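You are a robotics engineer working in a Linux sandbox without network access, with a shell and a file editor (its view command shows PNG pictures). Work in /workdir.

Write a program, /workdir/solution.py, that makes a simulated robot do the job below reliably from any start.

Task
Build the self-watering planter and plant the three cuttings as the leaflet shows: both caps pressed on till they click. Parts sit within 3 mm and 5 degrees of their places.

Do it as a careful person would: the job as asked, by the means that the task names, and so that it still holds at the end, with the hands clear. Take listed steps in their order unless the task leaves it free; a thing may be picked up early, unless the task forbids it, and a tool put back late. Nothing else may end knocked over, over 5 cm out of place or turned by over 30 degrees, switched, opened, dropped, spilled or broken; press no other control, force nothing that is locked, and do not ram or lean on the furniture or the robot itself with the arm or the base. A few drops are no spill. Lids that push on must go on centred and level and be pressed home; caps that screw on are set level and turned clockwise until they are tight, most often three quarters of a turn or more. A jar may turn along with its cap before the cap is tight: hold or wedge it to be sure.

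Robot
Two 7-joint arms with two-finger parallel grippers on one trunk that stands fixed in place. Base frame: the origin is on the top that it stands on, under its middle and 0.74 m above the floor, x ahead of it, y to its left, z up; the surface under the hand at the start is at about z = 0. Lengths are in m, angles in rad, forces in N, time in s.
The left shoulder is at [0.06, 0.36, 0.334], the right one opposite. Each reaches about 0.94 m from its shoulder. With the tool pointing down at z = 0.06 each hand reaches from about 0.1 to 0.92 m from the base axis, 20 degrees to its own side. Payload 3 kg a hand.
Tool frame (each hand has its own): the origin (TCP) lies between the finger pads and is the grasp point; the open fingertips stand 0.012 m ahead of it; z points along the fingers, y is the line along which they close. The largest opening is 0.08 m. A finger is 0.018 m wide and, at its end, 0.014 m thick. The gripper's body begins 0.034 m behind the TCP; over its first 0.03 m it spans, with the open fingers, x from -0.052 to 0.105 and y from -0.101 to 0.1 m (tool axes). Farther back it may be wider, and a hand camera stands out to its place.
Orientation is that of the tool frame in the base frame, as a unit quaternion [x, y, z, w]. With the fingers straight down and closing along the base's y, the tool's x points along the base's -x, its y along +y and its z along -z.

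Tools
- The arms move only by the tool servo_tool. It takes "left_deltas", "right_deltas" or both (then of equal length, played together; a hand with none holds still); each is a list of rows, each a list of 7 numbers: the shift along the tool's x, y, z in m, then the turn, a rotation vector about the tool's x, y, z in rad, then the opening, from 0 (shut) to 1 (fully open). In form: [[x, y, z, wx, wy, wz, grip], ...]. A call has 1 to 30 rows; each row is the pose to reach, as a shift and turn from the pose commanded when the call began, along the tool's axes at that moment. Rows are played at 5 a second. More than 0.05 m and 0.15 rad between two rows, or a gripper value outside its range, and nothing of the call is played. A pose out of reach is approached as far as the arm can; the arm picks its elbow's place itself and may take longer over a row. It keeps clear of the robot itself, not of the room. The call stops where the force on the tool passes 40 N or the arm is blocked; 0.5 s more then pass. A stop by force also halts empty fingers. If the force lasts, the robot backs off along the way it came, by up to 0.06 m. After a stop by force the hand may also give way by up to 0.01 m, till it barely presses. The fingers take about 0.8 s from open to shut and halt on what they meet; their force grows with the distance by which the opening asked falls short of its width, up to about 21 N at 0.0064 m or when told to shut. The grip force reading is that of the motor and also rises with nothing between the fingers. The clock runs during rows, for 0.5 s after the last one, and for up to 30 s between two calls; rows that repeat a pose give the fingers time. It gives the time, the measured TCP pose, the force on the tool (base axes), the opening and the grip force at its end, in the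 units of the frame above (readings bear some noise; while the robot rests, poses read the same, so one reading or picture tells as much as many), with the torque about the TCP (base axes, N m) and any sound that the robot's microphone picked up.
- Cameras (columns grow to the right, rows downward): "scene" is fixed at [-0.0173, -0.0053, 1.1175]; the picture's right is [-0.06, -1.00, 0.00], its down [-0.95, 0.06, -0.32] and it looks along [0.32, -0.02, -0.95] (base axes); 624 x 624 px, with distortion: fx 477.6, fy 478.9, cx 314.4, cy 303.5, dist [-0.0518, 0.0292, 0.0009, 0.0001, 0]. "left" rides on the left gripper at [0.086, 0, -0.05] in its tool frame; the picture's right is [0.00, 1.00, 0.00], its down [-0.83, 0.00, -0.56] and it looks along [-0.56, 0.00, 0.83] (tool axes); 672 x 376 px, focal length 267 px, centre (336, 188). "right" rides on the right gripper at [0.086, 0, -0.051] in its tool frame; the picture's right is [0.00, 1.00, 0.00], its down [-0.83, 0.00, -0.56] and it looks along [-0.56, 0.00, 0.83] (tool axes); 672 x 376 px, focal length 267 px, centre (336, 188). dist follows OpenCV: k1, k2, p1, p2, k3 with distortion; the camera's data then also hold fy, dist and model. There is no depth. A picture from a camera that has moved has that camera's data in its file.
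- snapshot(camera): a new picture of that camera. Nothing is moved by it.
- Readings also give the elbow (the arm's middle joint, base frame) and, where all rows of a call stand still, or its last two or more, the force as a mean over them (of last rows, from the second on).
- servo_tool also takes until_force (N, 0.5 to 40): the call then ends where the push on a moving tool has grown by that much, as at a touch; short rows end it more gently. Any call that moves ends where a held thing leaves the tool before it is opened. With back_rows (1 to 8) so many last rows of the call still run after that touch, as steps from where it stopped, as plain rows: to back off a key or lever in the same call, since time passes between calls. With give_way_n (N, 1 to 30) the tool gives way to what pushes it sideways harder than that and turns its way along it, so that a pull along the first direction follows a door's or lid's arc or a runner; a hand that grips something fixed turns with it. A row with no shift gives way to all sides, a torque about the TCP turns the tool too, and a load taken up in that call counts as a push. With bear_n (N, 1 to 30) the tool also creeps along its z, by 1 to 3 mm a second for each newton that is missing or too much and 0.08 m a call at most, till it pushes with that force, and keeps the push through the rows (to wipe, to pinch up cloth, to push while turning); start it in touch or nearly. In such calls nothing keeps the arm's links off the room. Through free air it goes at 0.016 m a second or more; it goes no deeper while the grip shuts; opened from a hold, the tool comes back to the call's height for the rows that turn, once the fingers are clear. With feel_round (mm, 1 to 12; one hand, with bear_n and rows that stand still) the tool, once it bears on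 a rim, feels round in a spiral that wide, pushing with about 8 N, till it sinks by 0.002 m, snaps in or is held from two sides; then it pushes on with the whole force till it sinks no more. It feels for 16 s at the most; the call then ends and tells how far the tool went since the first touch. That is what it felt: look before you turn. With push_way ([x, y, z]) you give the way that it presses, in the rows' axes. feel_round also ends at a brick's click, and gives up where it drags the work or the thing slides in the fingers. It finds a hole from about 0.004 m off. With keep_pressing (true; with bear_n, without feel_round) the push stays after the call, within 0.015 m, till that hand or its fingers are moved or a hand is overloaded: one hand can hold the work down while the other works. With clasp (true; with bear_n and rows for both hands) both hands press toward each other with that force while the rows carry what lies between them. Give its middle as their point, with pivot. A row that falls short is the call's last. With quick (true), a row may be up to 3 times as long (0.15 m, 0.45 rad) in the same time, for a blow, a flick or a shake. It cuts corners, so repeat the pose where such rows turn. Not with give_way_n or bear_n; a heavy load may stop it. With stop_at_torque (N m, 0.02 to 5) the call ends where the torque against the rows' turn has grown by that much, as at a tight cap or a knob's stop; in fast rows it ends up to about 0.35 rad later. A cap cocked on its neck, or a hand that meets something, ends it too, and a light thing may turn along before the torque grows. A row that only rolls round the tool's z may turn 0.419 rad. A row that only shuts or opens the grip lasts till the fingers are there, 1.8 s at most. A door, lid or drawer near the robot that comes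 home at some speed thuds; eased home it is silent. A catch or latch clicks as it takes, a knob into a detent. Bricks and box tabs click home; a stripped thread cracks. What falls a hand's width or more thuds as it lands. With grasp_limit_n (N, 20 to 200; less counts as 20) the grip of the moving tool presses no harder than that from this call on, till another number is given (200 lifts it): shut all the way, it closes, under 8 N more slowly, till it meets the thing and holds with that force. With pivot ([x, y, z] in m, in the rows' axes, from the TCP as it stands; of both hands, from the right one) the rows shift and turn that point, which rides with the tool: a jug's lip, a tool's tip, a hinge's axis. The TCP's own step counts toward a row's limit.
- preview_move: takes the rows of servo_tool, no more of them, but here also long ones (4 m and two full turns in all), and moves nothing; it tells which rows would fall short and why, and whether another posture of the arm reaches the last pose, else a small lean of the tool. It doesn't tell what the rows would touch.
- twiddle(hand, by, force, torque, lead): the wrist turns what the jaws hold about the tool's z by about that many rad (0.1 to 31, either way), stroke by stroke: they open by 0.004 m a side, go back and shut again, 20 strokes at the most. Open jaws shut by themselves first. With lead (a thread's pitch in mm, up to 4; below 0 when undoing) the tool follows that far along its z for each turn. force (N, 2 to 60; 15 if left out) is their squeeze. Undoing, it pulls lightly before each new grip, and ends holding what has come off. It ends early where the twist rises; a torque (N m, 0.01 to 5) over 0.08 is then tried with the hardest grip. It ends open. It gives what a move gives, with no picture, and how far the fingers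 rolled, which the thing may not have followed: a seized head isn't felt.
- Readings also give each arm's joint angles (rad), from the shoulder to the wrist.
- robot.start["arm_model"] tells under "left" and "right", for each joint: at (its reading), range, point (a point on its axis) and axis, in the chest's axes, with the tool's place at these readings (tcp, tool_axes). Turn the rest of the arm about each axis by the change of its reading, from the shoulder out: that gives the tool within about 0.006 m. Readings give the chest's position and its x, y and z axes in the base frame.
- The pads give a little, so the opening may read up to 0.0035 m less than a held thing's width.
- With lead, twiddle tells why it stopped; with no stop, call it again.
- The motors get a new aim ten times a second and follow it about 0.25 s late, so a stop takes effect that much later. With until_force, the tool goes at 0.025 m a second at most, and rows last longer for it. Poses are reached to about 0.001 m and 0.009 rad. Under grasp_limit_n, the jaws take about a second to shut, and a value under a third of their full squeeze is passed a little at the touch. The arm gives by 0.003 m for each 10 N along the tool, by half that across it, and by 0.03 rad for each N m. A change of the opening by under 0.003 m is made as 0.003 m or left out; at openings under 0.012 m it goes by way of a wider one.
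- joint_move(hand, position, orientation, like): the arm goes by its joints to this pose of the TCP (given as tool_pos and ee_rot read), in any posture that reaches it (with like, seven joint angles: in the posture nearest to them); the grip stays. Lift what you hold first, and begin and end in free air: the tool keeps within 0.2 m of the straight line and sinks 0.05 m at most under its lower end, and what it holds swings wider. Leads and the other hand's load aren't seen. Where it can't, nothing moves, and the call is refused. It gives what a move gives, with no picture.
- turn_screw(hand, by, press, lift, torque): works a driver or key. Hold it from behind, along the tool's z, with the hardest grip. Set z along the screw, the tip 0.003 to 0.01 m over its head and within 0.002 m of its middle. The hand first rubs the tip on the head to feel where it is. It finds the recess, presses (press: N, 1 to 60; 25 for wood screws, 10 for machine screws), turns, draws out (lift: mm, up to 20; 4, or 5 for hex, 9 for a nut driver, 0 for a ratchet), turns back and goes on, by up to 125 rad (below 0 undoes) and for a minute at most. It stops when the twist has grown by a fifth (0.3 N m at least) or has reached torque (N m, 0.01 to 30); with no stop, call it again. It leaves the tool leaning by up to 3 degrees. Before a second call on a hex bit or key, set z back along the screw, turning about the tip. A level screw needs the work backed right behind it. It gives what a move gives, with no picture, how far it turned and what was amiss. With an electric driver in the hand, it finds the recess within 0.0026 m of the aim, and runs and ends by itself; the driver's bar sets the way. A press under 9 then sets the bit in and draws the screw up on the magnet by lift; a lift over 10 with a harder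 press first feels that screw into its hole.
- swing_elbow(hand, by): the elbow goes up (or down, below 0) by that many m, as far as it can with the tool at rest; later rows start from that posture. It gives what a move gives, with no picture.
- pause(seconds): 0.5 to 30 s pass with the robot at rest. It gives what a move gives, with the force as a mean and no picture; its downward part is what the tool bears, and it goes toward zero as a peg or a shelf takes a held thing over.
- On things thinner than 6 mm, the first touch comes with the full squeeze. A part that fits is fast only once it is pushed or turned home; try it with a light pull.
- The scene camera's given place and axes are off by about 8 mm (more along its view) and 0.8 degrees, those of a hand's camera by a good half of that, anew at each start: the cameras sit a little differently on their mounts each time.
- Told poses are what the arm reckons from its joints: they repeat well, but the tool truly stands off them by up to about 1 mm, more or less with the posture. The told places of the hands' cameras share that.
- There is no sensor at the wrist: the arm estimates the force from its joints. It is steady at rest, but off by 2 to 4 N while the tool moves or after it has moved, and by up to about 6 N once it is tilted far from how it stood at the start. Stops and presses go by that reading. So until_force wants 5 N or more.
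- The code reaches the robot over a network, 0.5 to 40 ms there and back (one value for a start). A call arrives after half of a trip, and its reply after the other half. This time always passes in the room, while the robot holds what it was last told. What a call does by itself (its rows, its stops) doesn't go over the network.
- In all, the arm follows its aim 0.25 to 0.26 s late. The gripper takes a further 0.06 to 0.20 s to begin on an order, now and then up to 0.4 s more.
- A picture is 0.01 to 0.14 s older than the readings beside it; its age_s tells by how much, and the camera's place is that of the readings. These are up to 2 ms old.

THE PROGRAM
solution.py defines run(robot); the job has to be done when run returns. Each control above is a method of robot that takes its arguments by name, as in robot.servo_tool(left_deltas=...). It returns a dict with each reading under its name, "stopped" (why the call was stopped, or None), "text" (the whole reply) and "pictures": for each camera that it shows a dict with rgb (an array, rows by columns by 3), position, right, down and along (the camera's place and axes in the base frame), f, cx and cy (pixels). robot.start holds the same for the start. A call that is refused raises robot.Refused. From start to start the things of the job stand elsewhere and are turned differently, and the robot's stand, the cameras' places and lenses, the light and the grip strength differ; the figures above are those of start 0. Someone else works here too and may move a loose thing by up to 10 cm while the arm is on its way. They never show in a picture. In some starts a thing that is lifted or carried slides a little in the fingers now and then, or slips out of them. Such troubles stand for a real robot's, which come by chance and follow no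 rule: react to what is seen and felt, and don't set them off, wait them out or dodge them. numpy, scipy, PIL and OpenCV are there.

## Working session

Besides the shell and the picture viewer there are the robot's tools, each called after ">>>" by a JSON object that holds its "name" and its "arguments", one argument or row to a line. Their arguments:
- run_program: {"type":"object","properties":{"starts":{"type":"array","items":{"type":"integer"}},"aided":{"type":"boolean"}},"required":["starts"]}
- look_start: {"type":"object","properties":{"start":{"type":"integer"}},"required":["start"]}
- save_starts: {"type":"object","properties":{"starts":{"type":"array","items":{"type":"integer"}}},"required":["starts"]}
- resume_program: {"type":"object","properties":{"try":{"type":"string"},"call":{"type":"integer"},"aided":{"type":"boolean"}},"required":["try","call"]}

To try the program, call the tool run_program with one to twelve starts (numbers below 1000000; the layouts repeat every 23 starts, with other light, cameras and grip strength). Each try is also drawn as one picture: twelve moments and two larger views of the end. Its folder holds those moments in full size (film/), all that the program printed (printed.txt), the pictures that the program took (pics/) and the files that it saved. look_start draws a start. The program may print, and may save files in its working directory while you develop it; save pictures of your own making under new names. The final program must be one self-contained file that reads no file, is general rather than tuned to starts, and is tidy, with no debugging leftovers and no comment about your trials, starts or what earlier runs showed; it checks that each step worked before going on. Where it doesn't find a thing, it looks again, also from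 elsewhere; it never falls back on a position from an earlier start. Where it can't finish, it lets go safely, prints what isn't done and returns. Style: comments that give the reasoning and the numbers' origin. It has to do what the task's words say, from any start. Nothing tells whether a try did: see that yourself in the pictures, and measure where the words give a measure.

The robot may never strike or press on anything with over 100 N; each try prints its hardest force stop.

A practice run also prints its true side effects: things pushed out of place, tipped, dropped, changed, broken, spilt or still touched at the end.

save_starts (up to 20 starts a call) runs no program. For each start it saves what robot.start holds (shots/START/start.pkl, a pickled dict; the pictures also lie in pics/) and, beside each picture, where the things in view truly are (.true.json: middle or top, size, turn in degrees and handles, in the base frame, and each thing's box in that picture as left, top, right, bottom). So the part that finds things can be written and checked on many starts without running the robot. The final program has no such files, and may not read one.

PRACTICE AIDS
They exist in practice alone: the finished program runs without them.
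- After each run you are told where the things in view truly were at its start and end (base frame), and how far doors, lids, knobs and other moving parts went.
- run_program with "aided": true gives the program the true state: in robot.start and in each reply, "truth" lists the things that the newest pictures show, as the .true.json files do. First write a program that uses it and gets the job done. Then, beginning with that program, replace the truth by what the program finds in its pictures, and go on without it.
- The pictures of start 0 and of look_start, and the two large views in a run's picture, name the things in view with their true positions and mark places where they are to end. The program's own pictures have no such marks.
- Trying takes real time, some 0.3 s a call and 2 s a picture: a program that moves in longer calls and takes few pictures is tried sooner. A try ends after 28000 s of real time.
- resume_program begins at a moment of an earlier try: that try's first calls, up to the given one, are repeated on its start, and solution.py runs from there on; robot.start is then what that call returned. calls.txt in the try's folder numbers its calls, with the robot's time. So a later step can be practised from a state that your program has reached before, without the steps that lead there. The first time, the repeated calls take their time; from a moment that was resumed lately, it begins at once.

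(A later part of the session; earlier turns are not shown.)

```bash
cd /workdir && sed -n 1,350p src/d_plan.py
```

```text
# ----------------------------------------------------------------------------- planning

# The least gap to other things for each box of the hand. The fingers work close to things by
# nature and are placed most exactly, so what they have to spare counts two or three times.
HAND_GAPS = np.array([1, 1, 2, 2, 4, 4, 4, 4, 4]) * MM
HAND_WEIGHTS = np.array([3, 3, 2, 2, 1, 1, 1, 1, 1])
LINK_GAP = 0.01
SELF_GAP = 0.022        # the controller falls short of poses where the robot is nearer to itself
# What the hand, the links and the robot against itself should have to spare beyond that.
LIKED_SPARE = np.array([12, 30, 20]) * MM
# How far each joint stays from the ends of its range. Near those of the wrist the controller
# swings the elbow far out, so they are given a wide berth.
LEAST_SLACK = np.array([0.1, 0.1, 0.1, 0.03, 0.2, 0.12, 0.2])
LIKED_SLACK = np.array([0.4, 0.4, 0.4, 0.2, 0.8, 0.4, 0.7])
UNFIT = 100             # added to the cost of a plan that breaks one of these limits
EASY = 3.0              # a plan that costs no more than this is not worth a detour
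HOVER = 0.015           # a part is first measured this far over all that is round its place
LATTICE_CORNER, LATTICE_STEP, LATTICE_SIZE = np.array([-110, -130, -190]) * MM, 0.002, (126, 131, 118)


def fixed_balls(arms):
    """Balls (x, y, z, radius) for the arms' feet and columns, the camera post and its bracket;
    and the same with the radii from which SELF_GAP is to be kept. As preview_move tells, the
    controller stays 0.1 m from a foot's axis but pays no heed to the bracket, where 4 mm will do."""
    column = [[0, 0, 20, 78, 80], [0, 0, 60, 72, 84], [0, 0, 110, 66, 84],
              *[[0, 0, z, 60, 60] for z in (150, 185, 220, 260)],
              *[[x, y, 30, 60, 60] for x in (-40, -100) for y in (-40, 40)]]
    post = [[0, 0, 10, 50, 32], [0, 0, 60, 40, 22], *[[x, 0, 110, 30, 12] for x in (-80, -40, 0, 20, 45)],
            *[[-0.15 * (z - 50), 0, z, 30, 30] for z in range(150, 950, 40)]]
    balls = np.vstack([*(np.array(column) * MM + [*arm.base, 0, 0] for arm in arms), np.array(post) * MM])
    return balls[:, :4], balls[:, [0, 1, 2, 4]]


def box_distance(low, high, x, y, z):
    """How far points lie outside a box; below 0 inside."""
    beyond = [np.abs(v - (a + b) / 2) - (b - a) / 2 for v, a, b in zip((x, y, z), low, high)]
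    return (np.sqrt(sum(np.maximum(v, 0) ** 2 for v in beyond))
            + np.minimum(np.maximum(np.maximum(beyond[0], beyond[1]), beyond[2]), 0))


def inside(area, points):
    """How far the points lie within an area (least and greatest x and y)."""
    return np.minimum(points[..., :2] - area[0], area[1] - points[..., :2]).min(-1)


@lru_cache(maxsize=8)
def hand_lattice(opening_mm):
    """What the hand has to spare against a point, for a lattice of points in the tool frame."""
    axes = np.ix_(*(corner + LATTICE_STEP * np.arange(size)
                    for corner, size in zip(LATTICE_CORNER, LATTICE_SIZE)))
    spare = np.full(LATTICE_SIZE, 0.03, np.float32)
    for low, high, least, weight in zip(*hand_boxes(opening_mm * MM), HAND_GAPS, HAND_WEIGHTS):
        distance = box_distance(low, high, *axes)
        np.minimum(spare, weight * (distance - least), out=spare, casting="unsafe")
    return spare


def hand_to_table(poses, opening):
    """What the hand has to spare against the table, at each tool pose. The table's height is
    known best of all, so this counts three times."""
    lows, highs = hand_boxes(opening)
    heights = (poses[:, None, 2, 3] + poses[:, 2, :3] @ (lows + highs).T / 2
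               - np.abs(poses[:, 2, :3]) @ (highs - lows).T / 2)
    return 3 * ((heights - HAND_GAPS) * HAND_WEIGHTS).min(1)


def hand_to_points(poses, opening, points):
    """What the hand has to spare against the points, at each tool pose."""
    lattice, spare = hand_lattice(round(opening / MM)), np.full(len(poses), 0.03)
    to_cells = (pose_of(LATTICE_STEP / 2 - LATTICE_CORNER) @ inverse(poses) / LATTICE_STEP).astype(np.float32)
    hearts = poses[:, :3, 3] - 0.07 * poses[:, :3, 2]       # all of the hand lies within 0.15 m
    points = points[((points > hearts.min(0) - 0.15) & (points < hearts.max(0) + 0.15)).all(1)]
    for first in range(0, len(poses) if len(points) else 0, 16):
        batch = to_cells[first:first + 16]
        cells = (batch[:, :3, :3] @ points.T.astype(np.float32) + batch[:, :3, 3:]).astype(np.int32)
        spare[first:first + 16] = lattice.take(
            np.ravel_multi_index(cells.swapaxes(0, 1), LATTICE_SIZE, mode="clip")).min(1)
    return spare


def hand_to_balls(poses, opening, balls):
    """The gap between the hand and the nearest ball, at each tool pose."""
    local = (balls[..., :3] - poses[:, None, :3, 3]) @ poses[:, :3, :3]
    k, i = np.nonzero(np.linalg.norm(local + [0, 0, 0.07], axis=2) < 0.3)
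    radii = np.broadcast_to(balls[..., 3], local.shape[:2])[k, i]
    gaps = np.full(len(poses), 0.07)
    for low, high in zip(*hand_boxes(opening)):
        np.minimum.at(gaps, k, box_distance(low, high, *local[k, i].T) - radii)
    return gaps


def strain(*shares, unfit=UNFIT):
    """What it costs each plan to have only these shares of the room that it would like to spare."""
    shares = np.column_stack(shares)
    worst = shares.min(1)
    return 2 * ((1 - shares.clip(-3, 1)) ** 2).sum(1) + (worst < 0) * (unfit - 10 * worst)


def cheapest(plans):
    return min(filter(None, plans), key=lambda plan: plan.cost, default=None)


class Place:
    """Where a thing is or is to go: its pose, how far straight up it has to be lifted from there,
    and in how many ways it may be turned about the vertical (0: any)."""

    def __init__(self, pose, lift=PICK_LIFT, turns=1, spot=False):
        self.pose, self.lift, self.turns = pose, lift, turns
        self.spot = spot        # a free spot of the table, where it may not have room every way round

    def turned(self, shape, shares):
        """Its poses for these shares of a full turn."""
        shares = np.floor(shares * self.turns) / self.turns if self.turns else shares
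        middle = placed(self.pose, shape.middle)
        return moved(turns_about(2, 2 * np.pi * shares) @ moved(self.pose, -middle), middle)

    def nearest(self, shape, pose):
        """Of its poses, the one that is turned least from this."""
        poses = self.turned(shape, np.arange(1440) / 1440)
        return poses[np.sum(poses[:, :3, :3] * pose[:3, :3], (1, 2)).argmax()]


class Way:
    """A checked way for a hand: in along its fingers from a gate in free air, then straight down
    to the goal. gate_joints is the arm's posture at the gate."""

    def __init__(self, goal, lift, gate_joints=None, cost=0.0):
        self.goal, self.lift, self.gate_joints, self.cost = goal, lift, gate_joints, cost
        self.above = moved(goal, lift * UP)
        self.gate = self.above @ pose_of([0, 0, -0.05])

    def steps(self):
        """Poses along the way, from the goal outward."""
        rises = np.linspace(0, self.lift, int(self.lift / 0.035) + 2)
        return [*(moved(self.goal, rise * UP) for rise in rises), (self.above + self.gate) / 2, self.gate]


class Transfer:
    """One hand's plan for taking a thing by a grip and putting it in a place, while the other arm
    waits in the posture aside. hold is the thing's pose in the tool frame."""

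    def __init__(self, thing, grip, hold, arm, aside, pick, put, place, cost):
        self.thing, self.grip, self.hold, self.arm, self.aside = thing, grip, hold, arm, aside
        self.pick, self.put, self.place, self.cost = pick, put, place, cost


class Shove:
    """One hand's plan for pushing a thing along the table by shift. The shut fingertips come down
    behind it on their way."""

    def __init__(self, thing, arm, aside, way, shift):
        self.thing, self.arm, self.aside, self.way, self.shift, self.cost = thing, arm, aside, way, shift, way.cost


class Planner:
    """Knows what stands where, and finds grips and ways that touch nothing else."""

    def __init__(self, arms):
        self.arms = arms
        self.things = []
        self.fixed, self.guarded = fixed_balls(arms)
        self.random = np.random.default_rng(0)
        self.tried = []     # (arm, tool pose) that came to nothing since a part was last set down
        # Until the table's edges are seen, the arms stay about where they start.
        self.fence = np.array([[-0.45, -0.62], [0.73, 0.7]])
        self.table = np.array([[0, -0.4], [0.7, 0.4]])

    def other(self, arm):
        return self.arms[1 - self.arms.index(arm)]

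    def all(self, shape):
        return [thing for thing in self.things if thing.shape is shape]

    def rest(self, arm, work=()):
        """The posture in which an arm waits: its hand high over its foot, above all that the
        other does. Its shoulder stands out sideways, so where the work is near its foot, it faces
        the other arm's wrist there; only roughly, so that it need not move for each new part."""
        bearing = 0.0
        for point in sorted(work, key=lambda point: np.linalg.norm((point - arm.base)[:2]))[:1]:
            x, y, _ = point + 0.1 * unit(self.other(arm).base - point) - arm.base
            if np.linalg.norm((point - arm.base)[:2]) < 0.35:
                bearing = np.clip(0.35 * round(np.arctan2(y, x) / 0.35), -1.4, 1.4)
        return arm.posture(pose_of(arm.base) @ turn(z=bearing) @ tool_pose([0.3, 0, 0.72]))[0][0]

    def room(self, without=(), added=()):
        """A search tree of points on the things."""
        things = [thing for thing in self.things if thing not in without and not thing.held]
        points = np.vstack([[[0, 0, 9]], *(placed(thing.pose, thing.shape.skin) for thing in [*things, *added])])
        return cKDTree(points[points[:, 2] > 0.002], balanced_tree=False)

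    def spare(self, arm, joints, opening, room, aside):
        """For each posture, what the hand and the links have to spare against the room, and the
        robot against itself, with the other arm in the posture aside."""
        poses, balls = arm.link_balls(joints)
        other_pose, other_balls = self.other(arm).link_balls(aside)
        other_hand = placed(other_pose[0], [[0, y, -0.06] for y in (-0.06, 0, 0.06)]
                            + [[0.07, 0, -0.06], [0, 0, -0.02]])
        robot = np.vstack([self.guarded, np.c_[other_balls[0], Arm.BALLS], np.c_[other_hand, np.full(5, 0.07)]])
        links, radii = balls[:, 4:], Arm.BALLS[4:]      # from the elbow on
        to_things = room.query(links, distance_upper_bound=0.11)[0]
        link_gap = (np.minimum.reduce([to_things, inside(self.fence, links), links[..., 2]]) - radii).min(1)
        palms = poses[:, :3, 3] - 0.07 * poses[:, :3, 2]        # the hand is a ball of 0.1 m here
        link_gap = np.minimum(link_gap, inside(self.fence, palms) - 0.1)
        apart = cdist(links.reshape(-1, 3), robot[:, :3]).reshape(len(links), len(radii), -1)
        own = np.dstack([balls[:, :4], np.tile(Arm.BALLS[:4], (len(balls), 1))])
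        folded = np.linalg.norm(balls[:, 8:, None] - balls[:, None, :2], axis=3)    # wrist to shoulder
        self_gap = np.minimum.reduce([(apart - robot[:, 3] - radii[:, None]).min((1, 2)),
                                      (folded - Arm.BALLS[:2] - Arm.BALLS[8:, None]).min((1, 2)),
                                      hand_to_balls(poses, opening, robot), hand_to_balls(poses, opening, own)])
        hand = np.minimum(hand_to_points(poses, opening, room.data), hand_to_table(poses, opening))
        return np.c_[hand, link_gap - LINK_GAP, self_gap - SELF_GAP]

    def load_gaps(self, points, room):
        """The gap between what is carried (a row of points for each pose) and all else."""
        to_robot = (cdist(points.reshape(-1, 3), self.fixed[:, :3]) - self.fixed[:, 3]).min(1)
        to_things = room.query(points, distance_upper_bound=0.04)[0]
        return np.minimum.reduce([to_robot.reshape(to_things.shape), to_things,
                                  inside(self.fence, points), points[..., 2]]).min(1)

    def load_costs(self, shape, poses, room, on_table=False):
        """What it costs to have a thing of this shape at each of the poses, clear of all else. On
        the table, it is judged just over it and has to be within its edges."""
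        skin = shape.sparse_skin[:200 if shape.large else 40]
        points = skin @ poses[:, :3, :3].swapaxes(1, 2) + poses[:, None, :3, 3]
        gaps = self.load_gaps(points + on_table * HOVER * UP, room)
        if on_table:
            gaps = np.minimum(2 * gaps - 0.006, inside(self.table, points).min(1) / 2)
        return strain((gaps - 0.006) / 0.015)

    # -- grips

    def path_costs(self, arm, path, swings, opening, room, aside):
        """The costs of a batch of short paths (a list of batches of tool poses), and the postures
        at their ends."""
        joints, reached = arm.posture(path[0], swings)
        shares = np.full((len(joints), 10), np.inf)
        for poses in path:
            joints, there = arm.solve(poses, joints, rounds=4)
            reached &= there
            shares = np.minimum(shares, np.c_[self.spare(arm, joints, opening, room, aside) / LIKED_SPARE,
                                              (arm.slack(joints) - LEAST_SLACK) / (LIKED_SLACK - LEAST_SLACK)])
        # The controller keeps the robot off itself, so a way that may be a little too tight for it
        # does no harm. That, and what has failed before, is tried only if all else is much worse.
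        doubt = -shares[:, 2].clip(-0.6, 0)
        shares[:, 2] += doubt
        repeats = sum((np.linalg.norm(path[0][:, :3, 3] - pose[:3, 3], axis=1) < 0.08)
                      & (np.sum(path[0][:, :3, :3] * pose[:3, :3], (1, 2)) > 1 + 2 * np.cos(0.6))
                      for user, pose in self.tried if user is arm)
        return (strain(shares) + 2 * UNFIT * ~reached + 0.4 * np.abs(swings) + 20 * doubt + 2 * repeats
                + 2 * (np.abs(joints[:, 0]) - 1.8).clip(0)                  # an arm turned backward
                + (0.9 - joints[:, 3]).clip(0)                              # an arm stretched out
                + 0.02 * np.abs(joints[:, 6] - arm.joints[6])), joints      # a long turn of the wrist

    def best_way(self, arm, goals, lift, opening, thing, aside, costs=0.0):
        """The cheapest Way to one of these tool poses at the thing, or None."""
        ways, room = [], self.room([thing])
        for swing in (0, -0.5, 0.5, -1, 1):
            more, joints = self.path_costs(arm, Way(goals, lift).steps(), swing, opening, room, aside)
            more += costs
            best = more.argmin()
            ways += [Way(goals[best], lift, joints[best], more[best])] * bool(more[best] < UNFIT)
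        return cheapest(ways)

    def poke(self, thing):
        """The arm, its Way and the other arm's posture for pressing on the middle of the thing's
        top with shut fingers. Best they stand upright; where they lean, their lower edge presses."""
        top = placed(thing.pose, thing.shape.height * UP)
        yaws, pitches = np.mgrid[0:360:15, -45:46:15].reshape(2, -1) * DEG
        goals = np.array([tool_pose(top, yaw, pitch) @ pose_of([0.009 * np.sign(pitch), 0, -FINGERTIP])
                          for yaw, pitch in zip(yaws, pitches)])
        asides = [self.rest(self.other(arm), [top]) for arm in self.arms]
        ways = [self.best_way(arm, goals, 0.01, 0.0, thing, aside, 3 * np.abs(pitches))
                for arm, aside in zip(self.arms, asides)]
        if not any(ways):
            raise Trouble(f"no hand gets onto the {thing.shape.name}")
        best = ways.index(cheapest(ways))
        return self.arms[best], ways[best], asides[best]

    def way_down(self, arm, place):
        """The Way by which the arm brings its load to the place as it holds it now, or None."""
        poses = place.turned(arm.load.shape, np.arange(72) / 72)
        costs = self.load_costs(arm.load.shape, poses, self.room(), True) if place.spot else 0.0
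        return self.best_way(arm, poses @ inverse(arm.hold), place.lift, arm.grip.openings[1], arm.load,
                             self.other(arm).joints, costs)

    def allows(self, pose, opening):
        """Whether a hand with this pose is clear of things and table, if only just."""
        return min(hand_to_points(pose[None], opening, self.room().data)[0],
                   hand_to_table(pose[None], opening)[0] / 2) > -0.006

    def transfer(self, thing, place=None, start=None, without=(), added=(), enough=1.5):
        """The cheapest Transfer of the thing from start (where it is, if left out) to the place,
        or None. With no place it is only picked up. The search ends at a cost that is enough."""
        shape, ends = thing.shape, [start or Place(thing.pose, thing.lift), *([place] if place else [])]
        around = self.room([thing, *without], added)
        best = None
        for grip in shape.grips:
            search = GripSearch(self, thing, grip, ends, around)
            for arm in sorted(self.arms, key=lambda arm: search.reach(arm)):
                if best and best.cost < enough + grip.cost:
                    return best
                best = cheapest([best, search.best(arm, enough)])
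        return best

    def free_spots(self, thing, away_from=()):
        """Roomy spots on the table, within easy reach, to set the thing down on; the best first."""
        xs, ys = (np.arange(low + 0.08, high - 0.08, 0.02) for low, high in self.table.T)
        spots = np.array([[x, y, 0] for x in xs for y in ys])
        room = np.minimum(cKDTree(self.room([thing]).data[1:, :2]).query(spots[:, :2])[0], inside(self.table, spots))
        reach = np.array([np.linalg.norm(spots - arm.base, axis=1) for arm in self.arms])
        usable = (room > thing.shape.width / 2 + 0.015) & (reach.min(0) > 0.2) & (spots[:, 0] > 0.15)
        for point in away_from:
            usable &= np.linalg.norm(spots[:, :2] - point[:2], axis=1) > 0.16
        merit = ((room - thing.shape.radius).clip(max=0.1) - 0.1 * (reach.max(0) - 0.65).clip(0)
                 - 0.5 * (0.34 - reach.min(0)).clip(0))
        found = []
        while usable.any() and len(found) < 4:
            found.append(spots[usable][merit[usable].argmax()])
            usable &= np.linalg.norm(spots - found[-1], axis=1) > 0.12
        return found

    def stopover(self, thing, place, upright, stops=0):
        """The Transfer that sets the thing down on a free spot, upright or on its side, so that it
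        goes on to the place easily; or the first of several that do. Its cost is that of the
        whole way. None if there is none."""
        for spot in self.free_spots(thing)[:3]:
            onward = self.transfer(thing, place, Place(thing.set_down(spot, upright), turns=0, spot=True))
            if onward:
                stop = Place(onward.pick.goal @ onward.hold, HOVER, thing.shape.turns if upright else 1)
                first = self.first_move(thing, stop, stops)
                if first:
                    first.cost += onward.cost + 1
                    return first
        return None

    def first_move(self, thing, place, stops=2):
        """The first Transfer of the cheapest way to the place with no more than so many stops."""
        best = self.transfer(thing, place)
        if not stops or (best and best.cost < EASY):
            return best
        alone = self.transfer(thing)
        if not alone or (best and best.cost < alone.cost + 2):
            return best
        if not thing.standing:
            best = cheapest([best, self.stopover(thing, place, False)])
        if stops > 1 and thing.shape.stands and (thing.standing or not best):
            best = cheapest([best, self.stopover(thing, place, True, int(not thing.standing))])
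        return best
```

```bash
cd /workdir && sed -n 351,670p src/d_plan.py
```

```text
    def shove(self, thing, alone):
        """If a low thing is very hard to pick up (by the Transfer alone, or not at all): the Shove
        that gives it more room. Otherwise None."""
        limit = alone.cost - 3 if alone else UNFIT
        if limit < 4 or thing.middle[2] > 0.025:
            return None
        search = ShoveSearch(self, thing)
        return cheapest(plan for plan in map(search.best, self.arms) if plan.cost < limit)

    def clearing_move(self, thing):
        """If the thing is hard to get at: the Transfer that takes a loose neighbour out of the way,
        or else a Shove. Otherwise None."""
        alone = self.transfer(thing, enough=1)
        limit = alone.cost - 1 if alone else UNFIT
        if limit < 1:
            return None
        near = sorted((other for other in self.things if other is not thing and other.shape.stands
                       and not other.fitted and np.linalg.norm(other.middle - thing.middle) < 0.22),
                      key=lambda other: np.linalg.norm((other.middle - thing.middle)[:2]))
        for gone in [[other] for other in near] + [near] * (len(near) > 1):
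            freed = self.transfer(thing, without=gone, enough=1)
            for other in gone if freed and freed.cost < limit else ():
                for spot in self.free_spots(other, [thing.middle]):
                    stop = Place(other.set_down(spot, other.standing), HOVER, 0, spot=True)
                    move = self.transfer(other, stop)
                    if move and move.cost < limit + 1:
                        return move
        return self.shove(thing, alone)

    def early_move(self, thing, place, planter, gone):
        """If the thing will be hard to get at once the parts gone stand in the planter: the Transfer
        or Shove that takes it to a freer spot now. Otherwise None."""
        later = self.transfer(thing, without=gone, added=planter, enough=EASY - 1)
        if later and later.cost < EASY:
            return None
        now = self.transfer(thing, enough=1)
        shove = self.shove(thing, now)
        if shove or not now or (later and now.cost > later.cost - 0.5):
            return shove
        return self.stopover(thing, place, thing.standing)

    def next_move(self, things, place):
        """The next Transfer or Shove toward getting one of the things into the place, or None."""
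        best = None
        for thing in sorted(things, key=lambda thing: np.linalg.norm(thing.middle - place.pose[:3, 3])):
            best = cheapest([best, self.transfer(thing, place)])
            if best and best.cost < EASY / 2:
                break
        if best and best.cost < EASY:
            return best
        for thing in [best.thing] if best else things:
            move = self.clearing_move(thing) or cheapest([best, self.first_move(thing, place)])
            if move:
                return move
        return None


class RouteSearch:
    """Looks for a way through free air for an arm, from where it is to the goal posture."""

    def __init__(self, planner, arm, goal):
        self.planner, self.arm, self.goal, self.random = planner, arm, goal, planner.random
        self.room, self.aside = planner.room(), planner.other(arm).joints
        self.carried = np.array([[0, side * (arm.width / 2 + 0.007), 0.008] for side in (-1, 1)])    # the fingertips
        if arm.load:
            self.carried = np.vstack([self.carried, placed(arm.hold, arm.load.shape.sparse_skin)])
        self.end_spares, self.ends = self.spares(np.array([arm.joints, goal]))

    def spares(self, joints):
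        """What each kind of gap has to spare in each posture, and where the TCP is. The robot knows
        itself far better than the room: there a quarter of the spare will do."""
        poses = self.arm.forward(joints)[0]
        points = self.carried @ poses[:, :3, :3].swapaxes(1, 2) + poses[:, None, :3, 3]
        return np.c_[self.planner.spare(self.arm, joints, self.arm.width, self.room, self.aside) * [1, 1, 4],
                     self.planner.load_gaps(points, self.room) - 0.004], poses[:, :3, 3]

    def is_free(self, a, b):
        """Whether the straight line of the joints between two postures is free. Near the way's ends
        it may have as little to spare as they have; further on, it needs 20 mm."""
        found, points = self.spares(np.linspace(a, b, int(np.abs(b - a).max() / 0.04) + 2))
        wanted = self.end_spares - 0.002 + (cdist(points, self.ends) - 0.04).clip(0)[..., None] * 0.15
        return (found >= wanted.min(1).clip(max=0.02)).all()

    def branch(self, joints, daring):
        """A posture in free sight of this one, or None. Its tool is drawn toward the height and the
        reach where the arm is at ease, and changed at random."""
        pose = self.arm.forward(joints)[0][0]
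        outward = (pose[:3, 3] - self.arm.base) * [1, 1, 0]
        easing = unit(outward) * np.clip(np.linalg.norm(outward), 0.36, 0.6) - outward
        stray = self.random.normal(size=7) * daring
        rise = self.random.uniform(0.02, 0.2) * np.sign(0.5 - pose[2, 3])
        shift = rise * UP + self.random.uniform() * easing + 0.06 * stray[:3]
        found, reached = self.arm.solve(moved(pose @ turn(*0.2 * stray[3:6]), shift),
                                        joints + np.eye(7)[2] * 0.2 * stray[6], rounds=15)
        usable = reached[0] and (self.arm.slack(found) > LEAST_SLACK / 2).all()
        return found[0] if usable and self.is_free(joints, found[0]) else None

    def first_path(self):
        """A tree of free lines grows from each end till the two see each other."""
        trees = [[[self.arm.joints]], [[self.goal]]]
        for attempt in range(600):
            grown, facing = trees[attempt % 2], trees[1 - attempt % 2]
            path = grown[self.random.integers(len(grown))]
            if attempt:
                path = [*path, self.branch(path[-1], min(attempt / 30, 1))]
                if path[-1] is None:
                    continue
                grown.append(path)
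            for rest in [facing[0], *facing[1:][-3:]]:
                if self.is_free(path[-1], rest[-1]):
                    return (path + rest[::-1])[::1 - 2 * (attempt % 2)]
        return None

    def burden(self, path):
        """The tool's way along the path, counted the more the higher it is."""
        points = self.arm.forward(np.vstack([np.linspace(a, b, 8) for a, b in zip(path, path[1:])]))[0][:, :3, 3]
        return np.linalg.norm(np.diff(points, axis=0), axis=1) @ (0.1 + points[1:, 2])

    def best(self):
        """The postures to go through, or None. A load is carried by as short and low a way as may
        be, for what falls from high up bounces far: the path's corners are cut at random."""
        path = self.first_path()
        for _ in range(60 if path and self.arm.load else 0):
            if len(path) < 3:
                break
            k = self.random.integers(1, len(path) - 1)
            before, corner, after = path[k - 1:k + 2]
            shortcut = before + self.random.uniform() * (after - before) + 0.1 * self.random.normal(size=7)
            for cut in ([before, after], [before, corner + self.random.uniform() * (shortcut - corner), after]):
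                if (self.burden(cut) < self.burden([before, corner, after]) - 0.001
                        and (len(cut) < 3 or (self.arm.slack(cut[1]) > LEAST_SLACK / 2).all())
                        and all(map(self.is_free, cut, cut[1:]))):
                    path[k - 1:k + 2] = cut
                    break
        return path and path[1:]


class Search:
    """Among the things the window for a hand may be only a few degrees wide. So candidates, which
    are rows of numbers from 0 to 1, are drawn at random, and the best are improved by small changes."""

    CHANGES = BOUNDED = ()      # how much each number changes, and which do not wrap round

    def improved(self, draws, costs, cost_of, tries, size):
        """Each candidate, or the best of so many random changes of it if that is better."""
        random, shape = self.planner.random, (len(draws), tries, len(self.CHANGES))
        changed = draws[:, None] + size * self.CHANGES * random.normal(size=shape) * (random.uniform(size=shape) < 0.6)
        changed[..., self.BOUNDED] = changed[..., self.BOUNDED].clip(0, 1)
        found = cost_of(changed.reshape(-1, shape[2])).reshape(-1, tries)
        best = changed[np.arange(len(draws)), found.argmin(1)]
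        return np.where((found.min(1) < costs)[:, None], best, draws), np.minimum(costs, found.min(1))

    def bred(self, draws, cost_of, enough, generations=12):
        """The best candidate that comes of these, and its cost."""
        costs = cost_of(draws)
        for generation in range(generations):
            keep = np.argsort(costs)[:max(generations - generation, 4)]
            draws, costs = draws[keep], costs[keep]
            hopeless = costs[0] > UNFIT and costs[0] % UNFIT > 100 / (1 + generation)
            if (generation > 1 and costs[0] < enough) or (generation > 3 and hopeless):
                break
            draws, costs = self.improved(draws, costs, cost_of, 12, 0.85 ** (12 * generation / generations))
        return draws[[costs.argmin()]], costs.min()


class GripSearch(Search):
    """Looks for the best way to take a thing by one of its grips from one place to another.

    A candidate has four numbers for the hold (see Grip.holds), and for each of the two places how
    the thing is turned there and how far the elbow swings out.
    """

    CHANGES, BOUNDED = np.array([0.03, 0.015, 0.2, 0.2, 0.03, 0.1, 0.03, 0.1]), [2, 3, 5, 7]

    def __init__(self, planner, thing, grip, ends, around):
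        self.planner, self.thing, self.grip, self.ends, self.around = planner, thing, grip, ends, around
        self.middles = [placed(end.pose, thing.shape.middle) for end in ends]
        # The hand alone rules out most candidates, whichever arm it is on. Those that the table
        # only just forbids are mended. Some chance in the choice keeps the candidates varied.
        random = planner.random
        draws = random.uniform(size=(20000, 8))
        draws[:, 5::2] = 0.5 + (draws[:, 5::2] - 0.5) * (random.uniform(size=(len(draws), 1)) < 0.4)
        draws = draws[np.argsort(self.hand_costs(draws) + random.exponential(3, len(draws)))[:1000]]
        costs = self.table_costs(draws)
        for _ in range(3):
            draws, costs = self.improved(draws, costs, self.table_costs, 4, 0.7)
        costs = self.hand_costs(draws, thorough=True)
        self.draws = draws[np.argsort(costs + random.exponential(1, len(draws)))[:240]]

    def table_costs(self, draws):
        spares = [hand_to_table(poses, opening) for poses, opening in zip(self.goals(draws)[1], self.grip.openings)]
        return strain(np.min(spares, 0) / LIKED_SPARE[0])

    def hand_costs(self, draws, thorough=False):
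        holds, goals, costs = self.goals(draws)
        for poses, opening in zip(goals, self.grip.openings):
            spares = [hand_to_table(poses, opening)]
            if thorough:
                spares += [hand_to_points(poses, opening, self.around.data), self.own_spare(holds),
                           hand_to_balls(poses, opening, self.planner.guarded) - SELF_GAP]
            costs += strain(np.min(spares, 0) / LIKED_SPARE[0], unfit=0)
        return costs

    def reach(self, arm):
        """How far the places are from where this arm works best."""
        return sum(abs(np.linalg.norm(middle - arm.base) - 0.47) for middle in self.middles)

    def own_spare(self, holds):
        """What the hand has to spare against the thing itself, whose pose it knows best."""
        return 2 * hand_to_points(inverse(holds), self.grip.openings[0], self.thing.shape.skin)

    def goals(self, draws):
        """The holds, the tool's poses at the places, and what the holds cost."""
        holds, costs = self.grip.holds(*draws[:, :4].T)
        goals = [end.turned(self.thing.shape, draws[:, 4 + 2 * k]) @ inverse(holds)
                 for k, end in enumerate(self.ends)]
        # Upright fingers grip most surely, and a camera that hangs low judges distances badly.
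        return holds, goals, costs + sum(0.35 * np.arccos(np.clip(-poses[:, 2, 2], -1, 1)) ** 2
                                         - 0.8 * poses[:, 2, 0].clip(max=0) for poses in goals)

    def judge(self, arm, aside, draws):
        holds, goals, costs = self.goals(draws)
        costs += strain(self.own_spare(holds) / LIKED_SPARE[0])
        ways = [Way(poses, end.lift) for poses, end in zip(goals, self.ends)]
        for k, (way, opening) in enumerate(zip(ways, self.grip.openings)):
            swings = 2.4 * (draws[:, 5 + 2 * k] - 0.5)
            more, way.gate_joints = self.planner.path_costs(arm, way.steps(), swings, opening, self.around, aside)
            # The empty hand passes the thing itself on its way in or out.
            passing = [inverse(way.goal @ holds) @ moved(way.goal, rise * UP) for rise in (0.012, 0.024, 0.04)]
            spare = hand_to_points(np.vstack(passing), opening, self.thing.shape.skin).reshape(3, -1).min(0)
            costs = costs + more + strain(spare / 0.002)
            costs += self.planner.load_costs(self.thing.shape, way.gate @ holds, self.around)
            if self.ends[k].spot:
                costs += self.planner.load_costs(self.thing.shape, way.goal @ holds, self.around, True)
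        return holds, ways, costs

    def best(self, arm, enough):
        """The cheapest Transfer by this arm, or None."""
        if max(np.linalg.norm(middle - arm.base) for middle in self.middles) > 0.95:
            return None
        aside = self.planner.rest(self.planner.other(arm), self.middles)
        draws, cost = self.bred(self.draws, lambda rows: self.judge(arm, aside, rows)[2], enough)
        if cost >= UNFIT:
            return None
        holds, ways, _ = self.judge(arm, aside, draws)
        ways = [Way(way.goal[0], way.lift, way.gate_joints[0]) for way in ways]
        return Transfer(self.thing, self.grip, holds[0], arm, aside, ways[0], ways[-1], self.ends[-1], cost)


class ShoveSearch(Search):
    """Looks for the best way to push a thing along the table to where it has more room. Shut
    fingers may lean any way, so they get where a grip does not.

    A candidate has the push's heading and length, the tool's yaw, pitch and roll, the height of
    the fingertips, and how far the elbow swings out.
    """

    CHANGES, BOUNDED = np.array([0.02, 0.2, 0.02, 0.04, 0.04, 0.2, 0.1]), [1, 3, 4, 5, 6]
    TIPS = np.array([[x, y, 0] for x in (-9, 9) for y in (-14, 14)]) * MM       # the corners of their end

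    def __init__(self, planner, thing):
        self.planner, self.thing, self.around = planner, thing, planner.room([thing])
        self.skin = placed(thing.pose, thing.shape.sparse_skin[:100])
        draws = planner.random.uniform(size=(3000, 7))
        costs = self.hand_costs(draws)
        for count in (300, 150, 100):
            keep = np.argsort(costs + planner.random.exponential(3, len(costs)))[:count]
            draws, costs = self.improved(draws[keep], costs[keep], self.hand_costs, 6, 1)
        self.draws = draws

    def space(self, middles):
        """A measure of how much room the thing has at these places."""
        to_things = np.minimum(self.around.query(middles)[0], inside(self.planner.table, middles))
        return to_things.clip(max=0.1) + cdist(middles, [arm.base for arm in self.planner.arms]).min(1).clip(max=0.25)

    def goals(self, draws):
        """The tool's poses 4 mm behind the thing, the shifts, and what those cost."""
        heading, yaw = 2 * np.pi * draws[:, [0, 2]].T
        pitch, roll = 2 * draws[:, 3:5].T - 1
        ahead = np.c_[np.cos(heading), np.sin(heading), 0 * heading]
        shifts = ahead * (0.03 + 0.07 * draws[:, 1:2])
        goals = turns_about(2, yaw) @ turns_about(1, pitch + np.pi) @ turns_about(0, roll)
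        tips, middle = self.TIPS @ goals[:, :3, :3].swapaxes(1, 2), self.thing.middle
        behind = ((middle - self.skin) @ ahead.T).max(0) + np.sum(tips * ahead[:, None], 2).max(1) + 0.004
        heights = 0.003 + draws[:, 5] * (2 * middle[2] - 0.008) - tips[..., 2].min(1)
        goals = moved(goals, middle * [1, 1, 0] - behind[:, None] * ahead + heights[:, None] * UP
                      - FINGERTIP * goals[:, :3, 2])
        # The thing itself must touch nothing. Low down, and with a flat side of the fingertips, it is pushed best.
        passed = self.skin[:30] + HOVER * UP + np.linspace(0, shifts, 5, axis=1)[:, :, None]
        gaps = self.planner.load_gaps(passed.reshape(-1, 30, 3), self.around).reshape(-1, 5)
        blocked = gaps.min(1) < gaps[:, 0].clip(max=0.008) - 0.001
        gains = self.space(middle + shifts) - self.space(middle[None])
        return goals, shifts, (UNFIT * (blocked | (gains < 0.02)) + 20 * (0.1 - gains).clip(0)
                               + np.sin(2 * (yaw - heading)) ** 2 + draws[:, 5] ** 2 + 0.3 * (pitch ** 2 + roll ** 2)
                               + strain(hand_to_points(goals, 0, self.skin) / 0.003))

    def hand_costs(self, draws):
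        goals, shifts, costs = self.goals(draws)
        spares = [spare for poses in (goals, moved(goals, shifts)) for spare in (
            hand_to_points(poses, 0, self.around.data), hand_to_table(poses, 0),
            hand_to_balls(poses, 0, self.planner.guarded) - SELF_GAP)]
        return costs + strain(np.min(spares, 0) / LIKED_SPARE[0], unfit=0)

    def judge(self, arm, aside, draws):
        goals, shifts, costs = self.goals(draws)
        path = [*(moved(goals, share * shifts) for share in (1, 0.67, 0.33)), *Way(goals, PICK_LIFT).steps()]
        more, joints = self.planner.path_costs(arm, path, 2.4 * (draws[:, 6] - 0.5), 0, self.around, aside)
        return goals, shifts, joints, costs + more

    def best(self, arm):
        """The cheapest Shove by this arm, fit or not."""
        aside = self.planner.rest(self.planner.other(arm), [self.thing.middle])
        draws, _ = self.bred(self.draws, lambda rows: self.judge(arm, aside, rows)[3], 2, 20)
        goal, shift, joints, cost = (column[0] for column in self.judge(arm, aside, draws))
        return Shove(self.thing, arm, aside, Way(goal, PICK_LIFT, joints, cost), shift)
```

```bash
cd /workdir && cat src/h_job.py
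```

```text
# ----------------------------------------------------------------------------- the job

CAPS = (FILLER_CAP, GAUGE_CAP)
TOUCH = 6       # N; the force reading strays by up to 4 N while the tool moves


class Step:
    """One part's place: at this point (mm) in the frame of the thing that the step base has fitted.
    From where the part first meets its hole or neck it sinks by sink; from above all round it, by
    depth. It has gone in once it stands no more than proud over its place."""

    def __init__(self, shape, base, at, sink=0, depth=None, proud=3):
        self.shape, self.base, self.at = shape, base, np.array(at) * MM
        self.sink, self.lift, self.proud = sink * MM, (depth or sink) * MM + HOVER, proud * MM
        self.thing = None

    @property
    def seat(self):
        base = self.base.thing.pose if self.base.thing else self.base.seat
        return base @ pose_of(self.at)

    @property
    def place(self):
        return Place(self.seat, self.lift, self.shape.turns)

    def holds(self, thing):
        """Whether the thing's pose is one that it may have here. A part that has missed its hole
        stands at least 7 mm too high. One that is down is centred by its hole, better than it can
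        be measured. Only a cutting is free to turn, and the task allows 5 degrees."""
        off = inverse(self.place.nearest(self.shape, thing.pose)) @ thing.pose
        rise = np.abs((placed(off, self.shape.corners) - self.shape.corners)[:, 2]).max()
        return bool(rise < 0.004 and np.hypot(*off[:2, 3]) < (0.01 if self.shape is DECK else 0.005)
                    and tilt_of(off) < 5 * DEG and abs(yaw_of(off)) < 3.5 * DEG)


def leaflet_steps(trough):
    """The steps in the leaflet's order. A cutting's lower leaf points to the end with the gauge.
    The deck is only 2.5 mm high at its middle when one side is caught on the rim; caps stand
    2 mm high till they click."""
    start = Step(TROUGH, None, (0, 0, 0))
    start.thing = trough
    deck = Step(DECK, start, (0, 0, 53), sink=7, proud=1.8)
    pots = [Step(POT, deck, (*place, -13), sink=25) for place in POT_PLACES]
    tube = Step(TUBE, deck, (*GAUGE_PLACE, -45), sink=57)
    return [*[Step(WICK, start, (*place, 8), sink=12, depth=52) for place in POT_PLACES],
            deck, Step(FILLER_CAP, deck, (*FILLER_PLACE, 14), sink=11, proud=4), *pots,
            tube, Step(FLOAT, tube, (0, 0, 4), sink=91),
            Step(GAUGE_CAP, tube, (0, 0, 87), sink=8, depth=22, proud=4),
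            *[Step(ARCH, deck, (*place, 12), sink=20) for place in ARCH_PLACES],
            *[Step(CUTTING, pot, (0, 0, 4), sink=36) for pot in pots]]


class Builder(Crew):
    """Carries out the steps."""

    def __init__(self, robot):
        super().__init__(robot)
        self.steps = leaflet_steps(self.trough)
        self.checked = False    # the whole planter has been looked at since the last move

    # -- handling

    def enter(self, arm, way):
        self.planner.tried.append((arm, way.goal))
        self.travel(arm, way.gate_joints, way.gate)
        arm.way = way

    def lift(self, arm):
        """Straight up to the top of the hand's way."""
        arm.move(moved(arm.aim, max(arm.way.above[2, 3] - arm.aim[2, 3], 0.001) * UP), pace=0.25)

    def leave(self, arm):
        """Up and out of the hand's way, into free air."""
        if arm.aim[2, 3] < arm.way.above[2, 3] - 0.003:
            self.lift(arm)
        way, arm.way = arm.way, None
        arm.move(way.gate, pace=0.5)

    def measure_hold(self, arm, view):
        """Fits the held thing to the view. Between the flat pads it can only slide along them, turn
        about the line along which they close and, where it is round, roll. Mostly it has not, so a
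        larger slide has to fit clearly better."""
        thing, trials = arm.load, []
        _, _, along, point = (arm.hold @ arm.grip.frame)[:3].T
        frame = view.tool @ pose_of(point) @ turn(y=np.arctan2(along[0], along[2]))
        for slide, handicap in ((0.0005, 0), (0.003, 0.08), (0.007, 0.15)):
            thing.pose = view.tool @ arm.hold
            roll = 0.015 + 12 * slide * (thing.shape is not DECK)
            spread = [slide, 0.0005, slide, 0.015, 0.01 + 15 * slide, roll]
            support, count = align(thing, [view], self.others(), spread, 0.001 + 2 * slide, frame=frame)
            change = inverse(view.tool) @ thing.pose @ inverse(arm.hold)  # DEV
            note('  hold', slide / MM, support, count, change[:3, 3] / MM, rotation_vector(change[:3, :3]) / DEG, 'err', Dev.err(thing))  # DEV
            # A few edges are soon matched by chance, so they count for less.
            trials.append((support * count / (count + 15) - handicap, inverse(view.tool) @ thing.pose))
            if trials[-1][0] > 0.75:
                break
        support, hold = max(trials, key=lambda trial: trial[0])
        arm.hold = hold if support > 0.33 else arm.hold
        thing.pose = view.tool @ arm.hold

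    def pick(self, plan):
        """Takes the thing. It is measured from three heights on the way, as it may have been moved."""
        arm, thing, way = plan.arm, plan.thing, plan.pick
        expected, views = thing.pose, []
        Dev.tag = 'pick ' + thing.shape.name  # DEV
        self.stand_aside(self.planner.other(arm), plan.aside)
        arm.set_opening(plan.grip.openings[0])
        self.enter(arm, way)
        for slide in (0.003, 0.002):
            views.append(self.look(arm))
            there = self.measure(thing, views[-1:], slide) and self.measure(thing, views, slide)
            thing.lost = not there or gap_between(thing.pose, expected)[0] > 0.012
            if any(other.lost for other in self.things):
                self.planner.tried.pop()
                raise Trouble("something is not where it was")
            arm.move(moved(thing.pose @ inverse(expected) @ way.goal, way.lift * UP))
        thing.set_here = False
        if arm.lower(way.lift, 0.004, TOUCH + 2):
            thing.sure = False
            raise Trouble(f"the fingers met something on their way to the {thing.shape.name}")
        self.measure(thing, views + [self.look(arm)], 0.001)
        # 20 N is the gentlest grip that there is; 200 lifts the limit.
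        arm.set_opening(0, grasp_limit_n=20 if thing.shape is CUTTING else 200)
        note('  width', arm.width / MM)  # DEV
        if not -0.005 < arm.width - plan.grip.width < 0.003:    # the pads give by up to 3.5 mm
            thing.sure = thing.lost     # either way it is looked for close by
            raise Trouble(f"the fingers did not close on the {thing.shape.name}")
        # Closing has drawn the grip's point into the middle between the pads.
        hold = inverse(arm.pose) @ thing.pose
        arm.hold = moved(hold, [0, -placed(hold, plan.grip.point)[1], 0])
        arm.load, arm.grip, arm.origin = thing, plan.grip, Place(thing.pose, thing.lift)
        thing.held, thing.lost = True, False
        self.lift(arm)
        Dev.tag = 'lifted ' + thing.shape.name  # DEV
        self.measure_hold(arm, self.look(arm))
        self.leave(arm)
        self.planner.tried.pop()

    def put(self, arm, way, place, step=None):
        """Sets the held thing into the place, which is the step's if there is one, and lets go."""
        thing, sink = arm.load, step.sink if step else max(place.lift - HOVER, 0.005)
        self.enter(arm, way)
        for _ in range(3):
            # The part and its place are measured in the same pictures, so that errors cancel.
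            Dev.tag = 'hover ' + thing.shape.name  # DEV
            arm.move(way.above, pace=0.5)
            for height in (sink + 0.008, sink + 0.003):
                view = self.look(arm)
                self.measure_hold(arm, view)
                if step and (step.base.thing.lost or not self.measure(step.base.thing, [view], 0.001)):
                    step.base.thing.lost = True
                    raise Trouble(f"the {step.base.shape.name} is not where it was")
                goal = (step.place if step else place).nearest(thing.shape, way.goal @ arm.hold) @ inverse(arm.hold)
                if not self.planner.allows(goal, arm.grip.openings[1]):
                    raise Trouble(f"the {thing.shape.name} has slid too far in the fingers")
                arm.move(moved(goal, (arm.aim[2, 3] - goal[2, 3]) * UP), moved(goal, height * UP), pace=0.15)
            arm.snapped = False
            if self.feed(arm, goal, sink, step):
                break
            self.lift(arm)
        else:
            step.base.thing.sure = False
            raise Trouble(f"the {thing.shape.name} does not go into its place")
        thing.pose = moved(goal, (arm.pose - goal)[:3, 3] * [1, 1, 0]) @ arm.hold
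        # What is under strain follows one finger, so the fingers first give it just 2 mm each.
        arm.set_opening(arm.grip.width + 0.0042)
        arm.set_opening(arm.grip.openings[1])
        thing.lift, thing.clicked, thing.presses = max(way.lift, PICK_LIFT), arm.snapped, 0
        arm.load, thing.held, thing.set_here = None, False, True
        self.lift(arm)
        Dev.tag = 'left ' + thing.shape.name  # DEV
        view = self.look(arm)
        thing.sure = self.sits(thing, step, [view]) if step else self.measure(thing, [view], 0.002)
        note('  TRUE', Dev.rec(thing))  # DEV
        self.leave(arm)
        if step and thing.sure:
            self.planner.tried.clear()

    def feed(self, arm, goal, sink, step):
        """Lowers the held thing, from just over its hole, till it bears. True if it is then home.
        Where it stops short, it stands on the rim, and the hand feels round for the hole."""
        def height():
            return arm.pose[2, 3] - goal[2, 3]

        touched = arm.lower(0.006, 0.001, TOUCH) or arm.lower(sink + 0.003, 0.0015, TOUCH)
        note('  fed', touched, (arm.pose - goal)[:3, 3] / MM, arm.force)  # DEV
        if step and height() > step.proud:
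            arm.play([arm.aim] * 3, bear_n=8, feel_round=3, push_way=(-arm.aim[2, :3]).tolist())
            note('  felt', (arm.pose - goal)[:3, 3] / MM, arm.force)  # DEV
        if not step or height() < step.proud:
            return touched or not step
        # It may have slid up between the fingers, or down.
        hold = arm.hold
        self.measure_hold(arm, self.look(arm))
        return (arm.pose @ arm.hold - goal @ hold)[2, 3] < step.proud

    def sits(self, thing, step, views):
        """Whether the views show the thing in the step's place. The arches lean in their sockets by
        up to 2 degrees."""
        shape, others = thing.shape, self.others(thing)
        seat = step.place.nearest(thing.shape, thing.pose)  # DEV
        trial = Thing(shape, thing.pose)
        if shape is CUTTING and len(views) > 1:
            spin_by_leaves(trial, views, others, self.planner.table)
        lean = 0.025 if shape in (ARCH, DECK) else 0.008
        spin = 0.08 if shape is CUTTING else 0.002 / shape.extent * bool(shape.turns)
        support, count = align(trial, views, others, [0.001, 0.001, 0.002, lean, lean, spin],
                               0.004 + lean * shape.height, frame=thing.pose)
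        colour = colour_shown(trial, views, others)
        note('  sits', thing.shape.name, support, count, colour, (trial.pose - seat)[:3, 3] / MM, gap_between(trial.pose, seat)[1] / DEG, 'err', Dev.err(trial))  # DEV
        if count >= 20 and not (borne_out(support, colour) and step.holds(trial)):
            return False
        thing.pose = trial.pose if count >= 20 else thing.pose
        return True

    def press(self, cap):
        """Presses the cap with the shut fingertips, harder each time, till it is heard to snap."""
        arm, way, aside = self.planner.poke(cap)
        Dev.tag = 'press ' + cap.shape.name  # DEV
        self.stand_aside(self.planner.other(arm), aside)
        arm.set_opening(0)
        self.enter(arm, way)
        before = cap.pose
        self.measure(cap, [self.look(arm)], 0.001)
        above = moved(way.above, (cap.pose - before)[:3, 3])
        arm.move(above, pace=0.3)
        arm.snapped = False
        # The arm gives 3 mm for each 10 N and stops 0.25 s late, so longer strides press harder.
        arm.lower(way.lift + 0.004, 0.002, TOUCH)
        note('  touch', (arm.pose - way.goal)[:3, 3] / MM, arm.force)  # DEV
        for force, stride in ((15, 0.001), (25, 0.001), (35, 0.001), (40, 0.002)):
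            if not arm.snapped:
                arm.lower(0.016, stride, force)
                note('  pressed', force, (arm.pose - way.goal)[:3, 3] / MM, arm.force, arm.snapped)  # DEV
                arm.move(above, pace=0.25)
        cap.clicked, cap.presses = arm.snapped, cap.presses + (not arm.snapped)
        self.leave(arm)
        if not cap.clicked:
            raise Trouble(f"the {cap.shape.name} did not click")

    def shove(self, plan):
        """Pushes a thing along the table. Afterward it is looked for where it should have got to."""
        arm, thing, way = plan.arm, plan.thing, plan.way
        Dev.tag = 'shove ' + thing.shape.name  # DEV
        self.stand_aside(self.planner.other(arm), plan.aside)
        arm.set_opening(0)
        self.enter(arm, way)
        self.look(arm)
        if any(other.lost for other in self.things):
            raise Trouble("something is not where it was")
        arm.move(way.above, pace=0.5)
        thing.lost = thing.sure = True
        if not arm.lower(way.lift, 0.004, TOUCH + 2):
            arm.push(plan.shift, 0.004, TOUCH + 4)
            thing.pose = moved(thing.pose, arm.pose[:3, 3] - way.goal[:3, 3])
            arm.move(way.goal, pace=0.25)
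        self.leave(arm)

    # -- when something has gone wrong

    def set_aside(self, arm):
        """Puts the held thing on a free spot or back where it was. If there is no such way, it is
        lowered where it is till it bears."""
        thing = arm.load
        thing.pose = arm.pose @ arm.hold
        attitudes = [True] if thing.shape is DECK else [True] * (thing.standing and thing.shape.stands) + [False]
        places = [Place(thing.set_down(spot, upright), HOVER, 0, spot=True)
                  for upright in attitudes for spot in self.planner.free_spots(thing)]
        for place in places + [arm.origin] if thing.shape.stands else [arm.origin] + places:
            way = self.planner.way_down(arm, place)
            if way:
                self.put(arm, way, place)
                thing.sure = thing.set_here = False     # the trouble may have come from a false idea of it
                return
        arm.way = Way(arm.aim, 0)
        with suppress(Trouble):
            arm.lower(arm.aim[2, 3], 0.004, TOUCH)
        arm.set_opening(arm.grip.openings[0])
        self.mislay(arm)

    def mislay(self, arm):
        """Notes that the hand's load has left it and lies somewhere below."""
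        thing, arm.load = arm.load, None
        thing.pose = arm.pose @ arm.hold
        thing.pose = moved(thing.pose, -thing.bottom * UP)
        thing.held, thing.lost, thing.sure, thing.lift = False, True, True, PICK_LIFT

    def recover(self):
        """Brings both hands, empty, into free air."""
        for arm in self.arms:
            for _ in range(4):
                try:
                    if arm.load and arm.width < arm.grip.width - 0.005:
                        self.mislay(arm)
                    if not arm.load and arm.width > arm.opening + 0.003:      # shut on something else
                        arm.set_opening(arm.width + 0.012)
                    if arm.way:
                        self.leave(arm)
                    if arm.load:
                        self.set_aside(arm)
                except Trouble as trouble:
                    self.report(trouble)

    def report(self, trouble):
        print(f"Trouble: {trouble}.")
        note('TROUBLE', trouble); Dev.trouble()  # DEV
        if isinstance(trouble, Slip) and trouble.arm.load:
            self.mislay(trouble.arm)

    # -- the steps

    def early_move(self):
        """Parts that stand close to the trough may be hemmed in once the planter has grown. The
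        plan that takes the next such part away while that is easier; or None."""
        planter = [Thing(step.shape, step.seat) for step in self.steps]
        shapes = [step.shape for step in self.steps]
        for thing in self.things:
            beside = (np.abs(placed(inverse(self.trough.pose), thing.middle)[:2]) < [0.33, 0.21]).all()
            if beside and thing.shape.stands and not (thing.fitted or thing.shape is DECK) and thing.early_moves:
                first = shapes.index(thing.shape)
                gone = [other for other in self.things if other.shape in shapes[:first]]
                move = self.planner.early_move(thing, self.steps[first].place,
                                               planter[:first + shapes.count(thing.shape) - 1], gone)
                thing.early_moves = thing.early_moves - 1 if move else 0
                if move:
                    return move
        return None

    def advance(self, step):
        """One move toward getting the step done; or, if a part is in its place, the step's end."""
        place = step.place
        loose = [thing for thing in self.planner.all(step.shape) if not thing.fitted]
        for thing in loose:
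            if step.holds(thing) and thing.presses < 2:
                if step.shape in CAPS and not thing.clicked:
                    self.press(thing)
                if step.shape is DECK:      # feeling for the rim may have dragged the trough along
                    self.shift(self.trough, levelled(thing.pose))
                if step.shape not in (ARCH, CUTTING):
                    thing.pose = step.seat
                step.thing, thing.fitted = thing, True
                return
        plan = (step.shape is DECK and self.early_move()) or self.planner.next_move(loose, place)
        if not plan:
            loose[0].sure = False
            raise Trouble(f"no grip is to be had on the {step.shape.name}")
        self.checked = False
        if isinstance(plan, Shove):
            note('SHOVE', plan.thing.shape.name, plan.arm.side, plan.thing.middle / MM, plan.shift / MM, plan.cost)  # DEV
            return self.shove(plan)
        note('PLAN', plan.thing.shape.name, plan.arm.side, plan.thing.middle / MM, 'g', plan.thing.shape.grips.index(plan.grip), Dev.pit(plan.pick), Dev.pit(plan.put), plan.cost, plan.place is place or plan.place.pose[:3, 3] / MM)  # DEV
        if step.shape is DECK and plan.place is place:
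            # The deck will hide the trough, so the hand measures that from the same posture beforehand.
            Dev.tag = 'before deck'  # DEV
            self.stand_aside(self.planner.other(plan.arm), plan.aside)
            self.travel(plan.arm, plan.put.gate_joints, plan.put.gate)
            self.measure(self.trough, [self.look(plan.arm)], 0.003)
        self.pick(plan)
        self.put(plan.arm, plan.put, plan.place, step if plan.place is place else None)

    def check(self):
        """Looks at the finished planter from all sides. What does not seem to sit gets a closer look."""
        Dev.tag = 'check'  # DEV
        views = self.look_round(self.trough.middle + 0.06 * UP, 0.2, 0.25, 4)
        self.measure(self.planner.all(DECK)[0], views, 0.001)
        for step in self.steps:
            step.thing.sure = step.shape in (WICK, FLOAT) or self.sits(step.thing, step, views)     # those are covered
        self.checked = True

    def build(self):
        self.survey()
        troubles = 0
        for _ in range(8 * len(self.steps)):
            try:
                self.update_map()
                for step in self.steps:
                    # A part that has been knocked since is set anew, unless it is latched or carries others.
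                    fast = any(other.base is step and other.thing for other in self.steps)
                    if step.thing and not (step.holds(step.thing) or fast or step.thing.clicked):
                        step.thing.fitted, step.thing = False, None
                step = next((step for step in self.steps if not step.thing), None)
                if step:
                    self.advance(step)
                elif self.checked:
                    return
                else:
                    self.check()
            except Trouble as trouble:
                troubles += 1
                if troubles > 20 or isinstance(trouble, DeadEnd):
                    raise
                self.report(trouble)
                self.recover()

    def finish(self):
        """Leaves the hands empty and clear, and tells what is not done."""
        self.recover()
        for arm in self.arms:
            with suppress(Trouble):
                self.stand_aside(arm, self.planner.rest(arm))
        left = [step.shape.name for step in self.steps if not (step.thing and step.holds(step.thing))]
        print(f"Not done: {', '.join(left)}." if left else "The planter is built and planted.")


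def run(robot):
    builder = Builder(robot)
    Dev.things = lambda: builder.things  # DEV
    try:
        builder.build()
    except (Trouble, robot.Refused) as trouble:
        builder.report(trouble)
    builder.finish()
```

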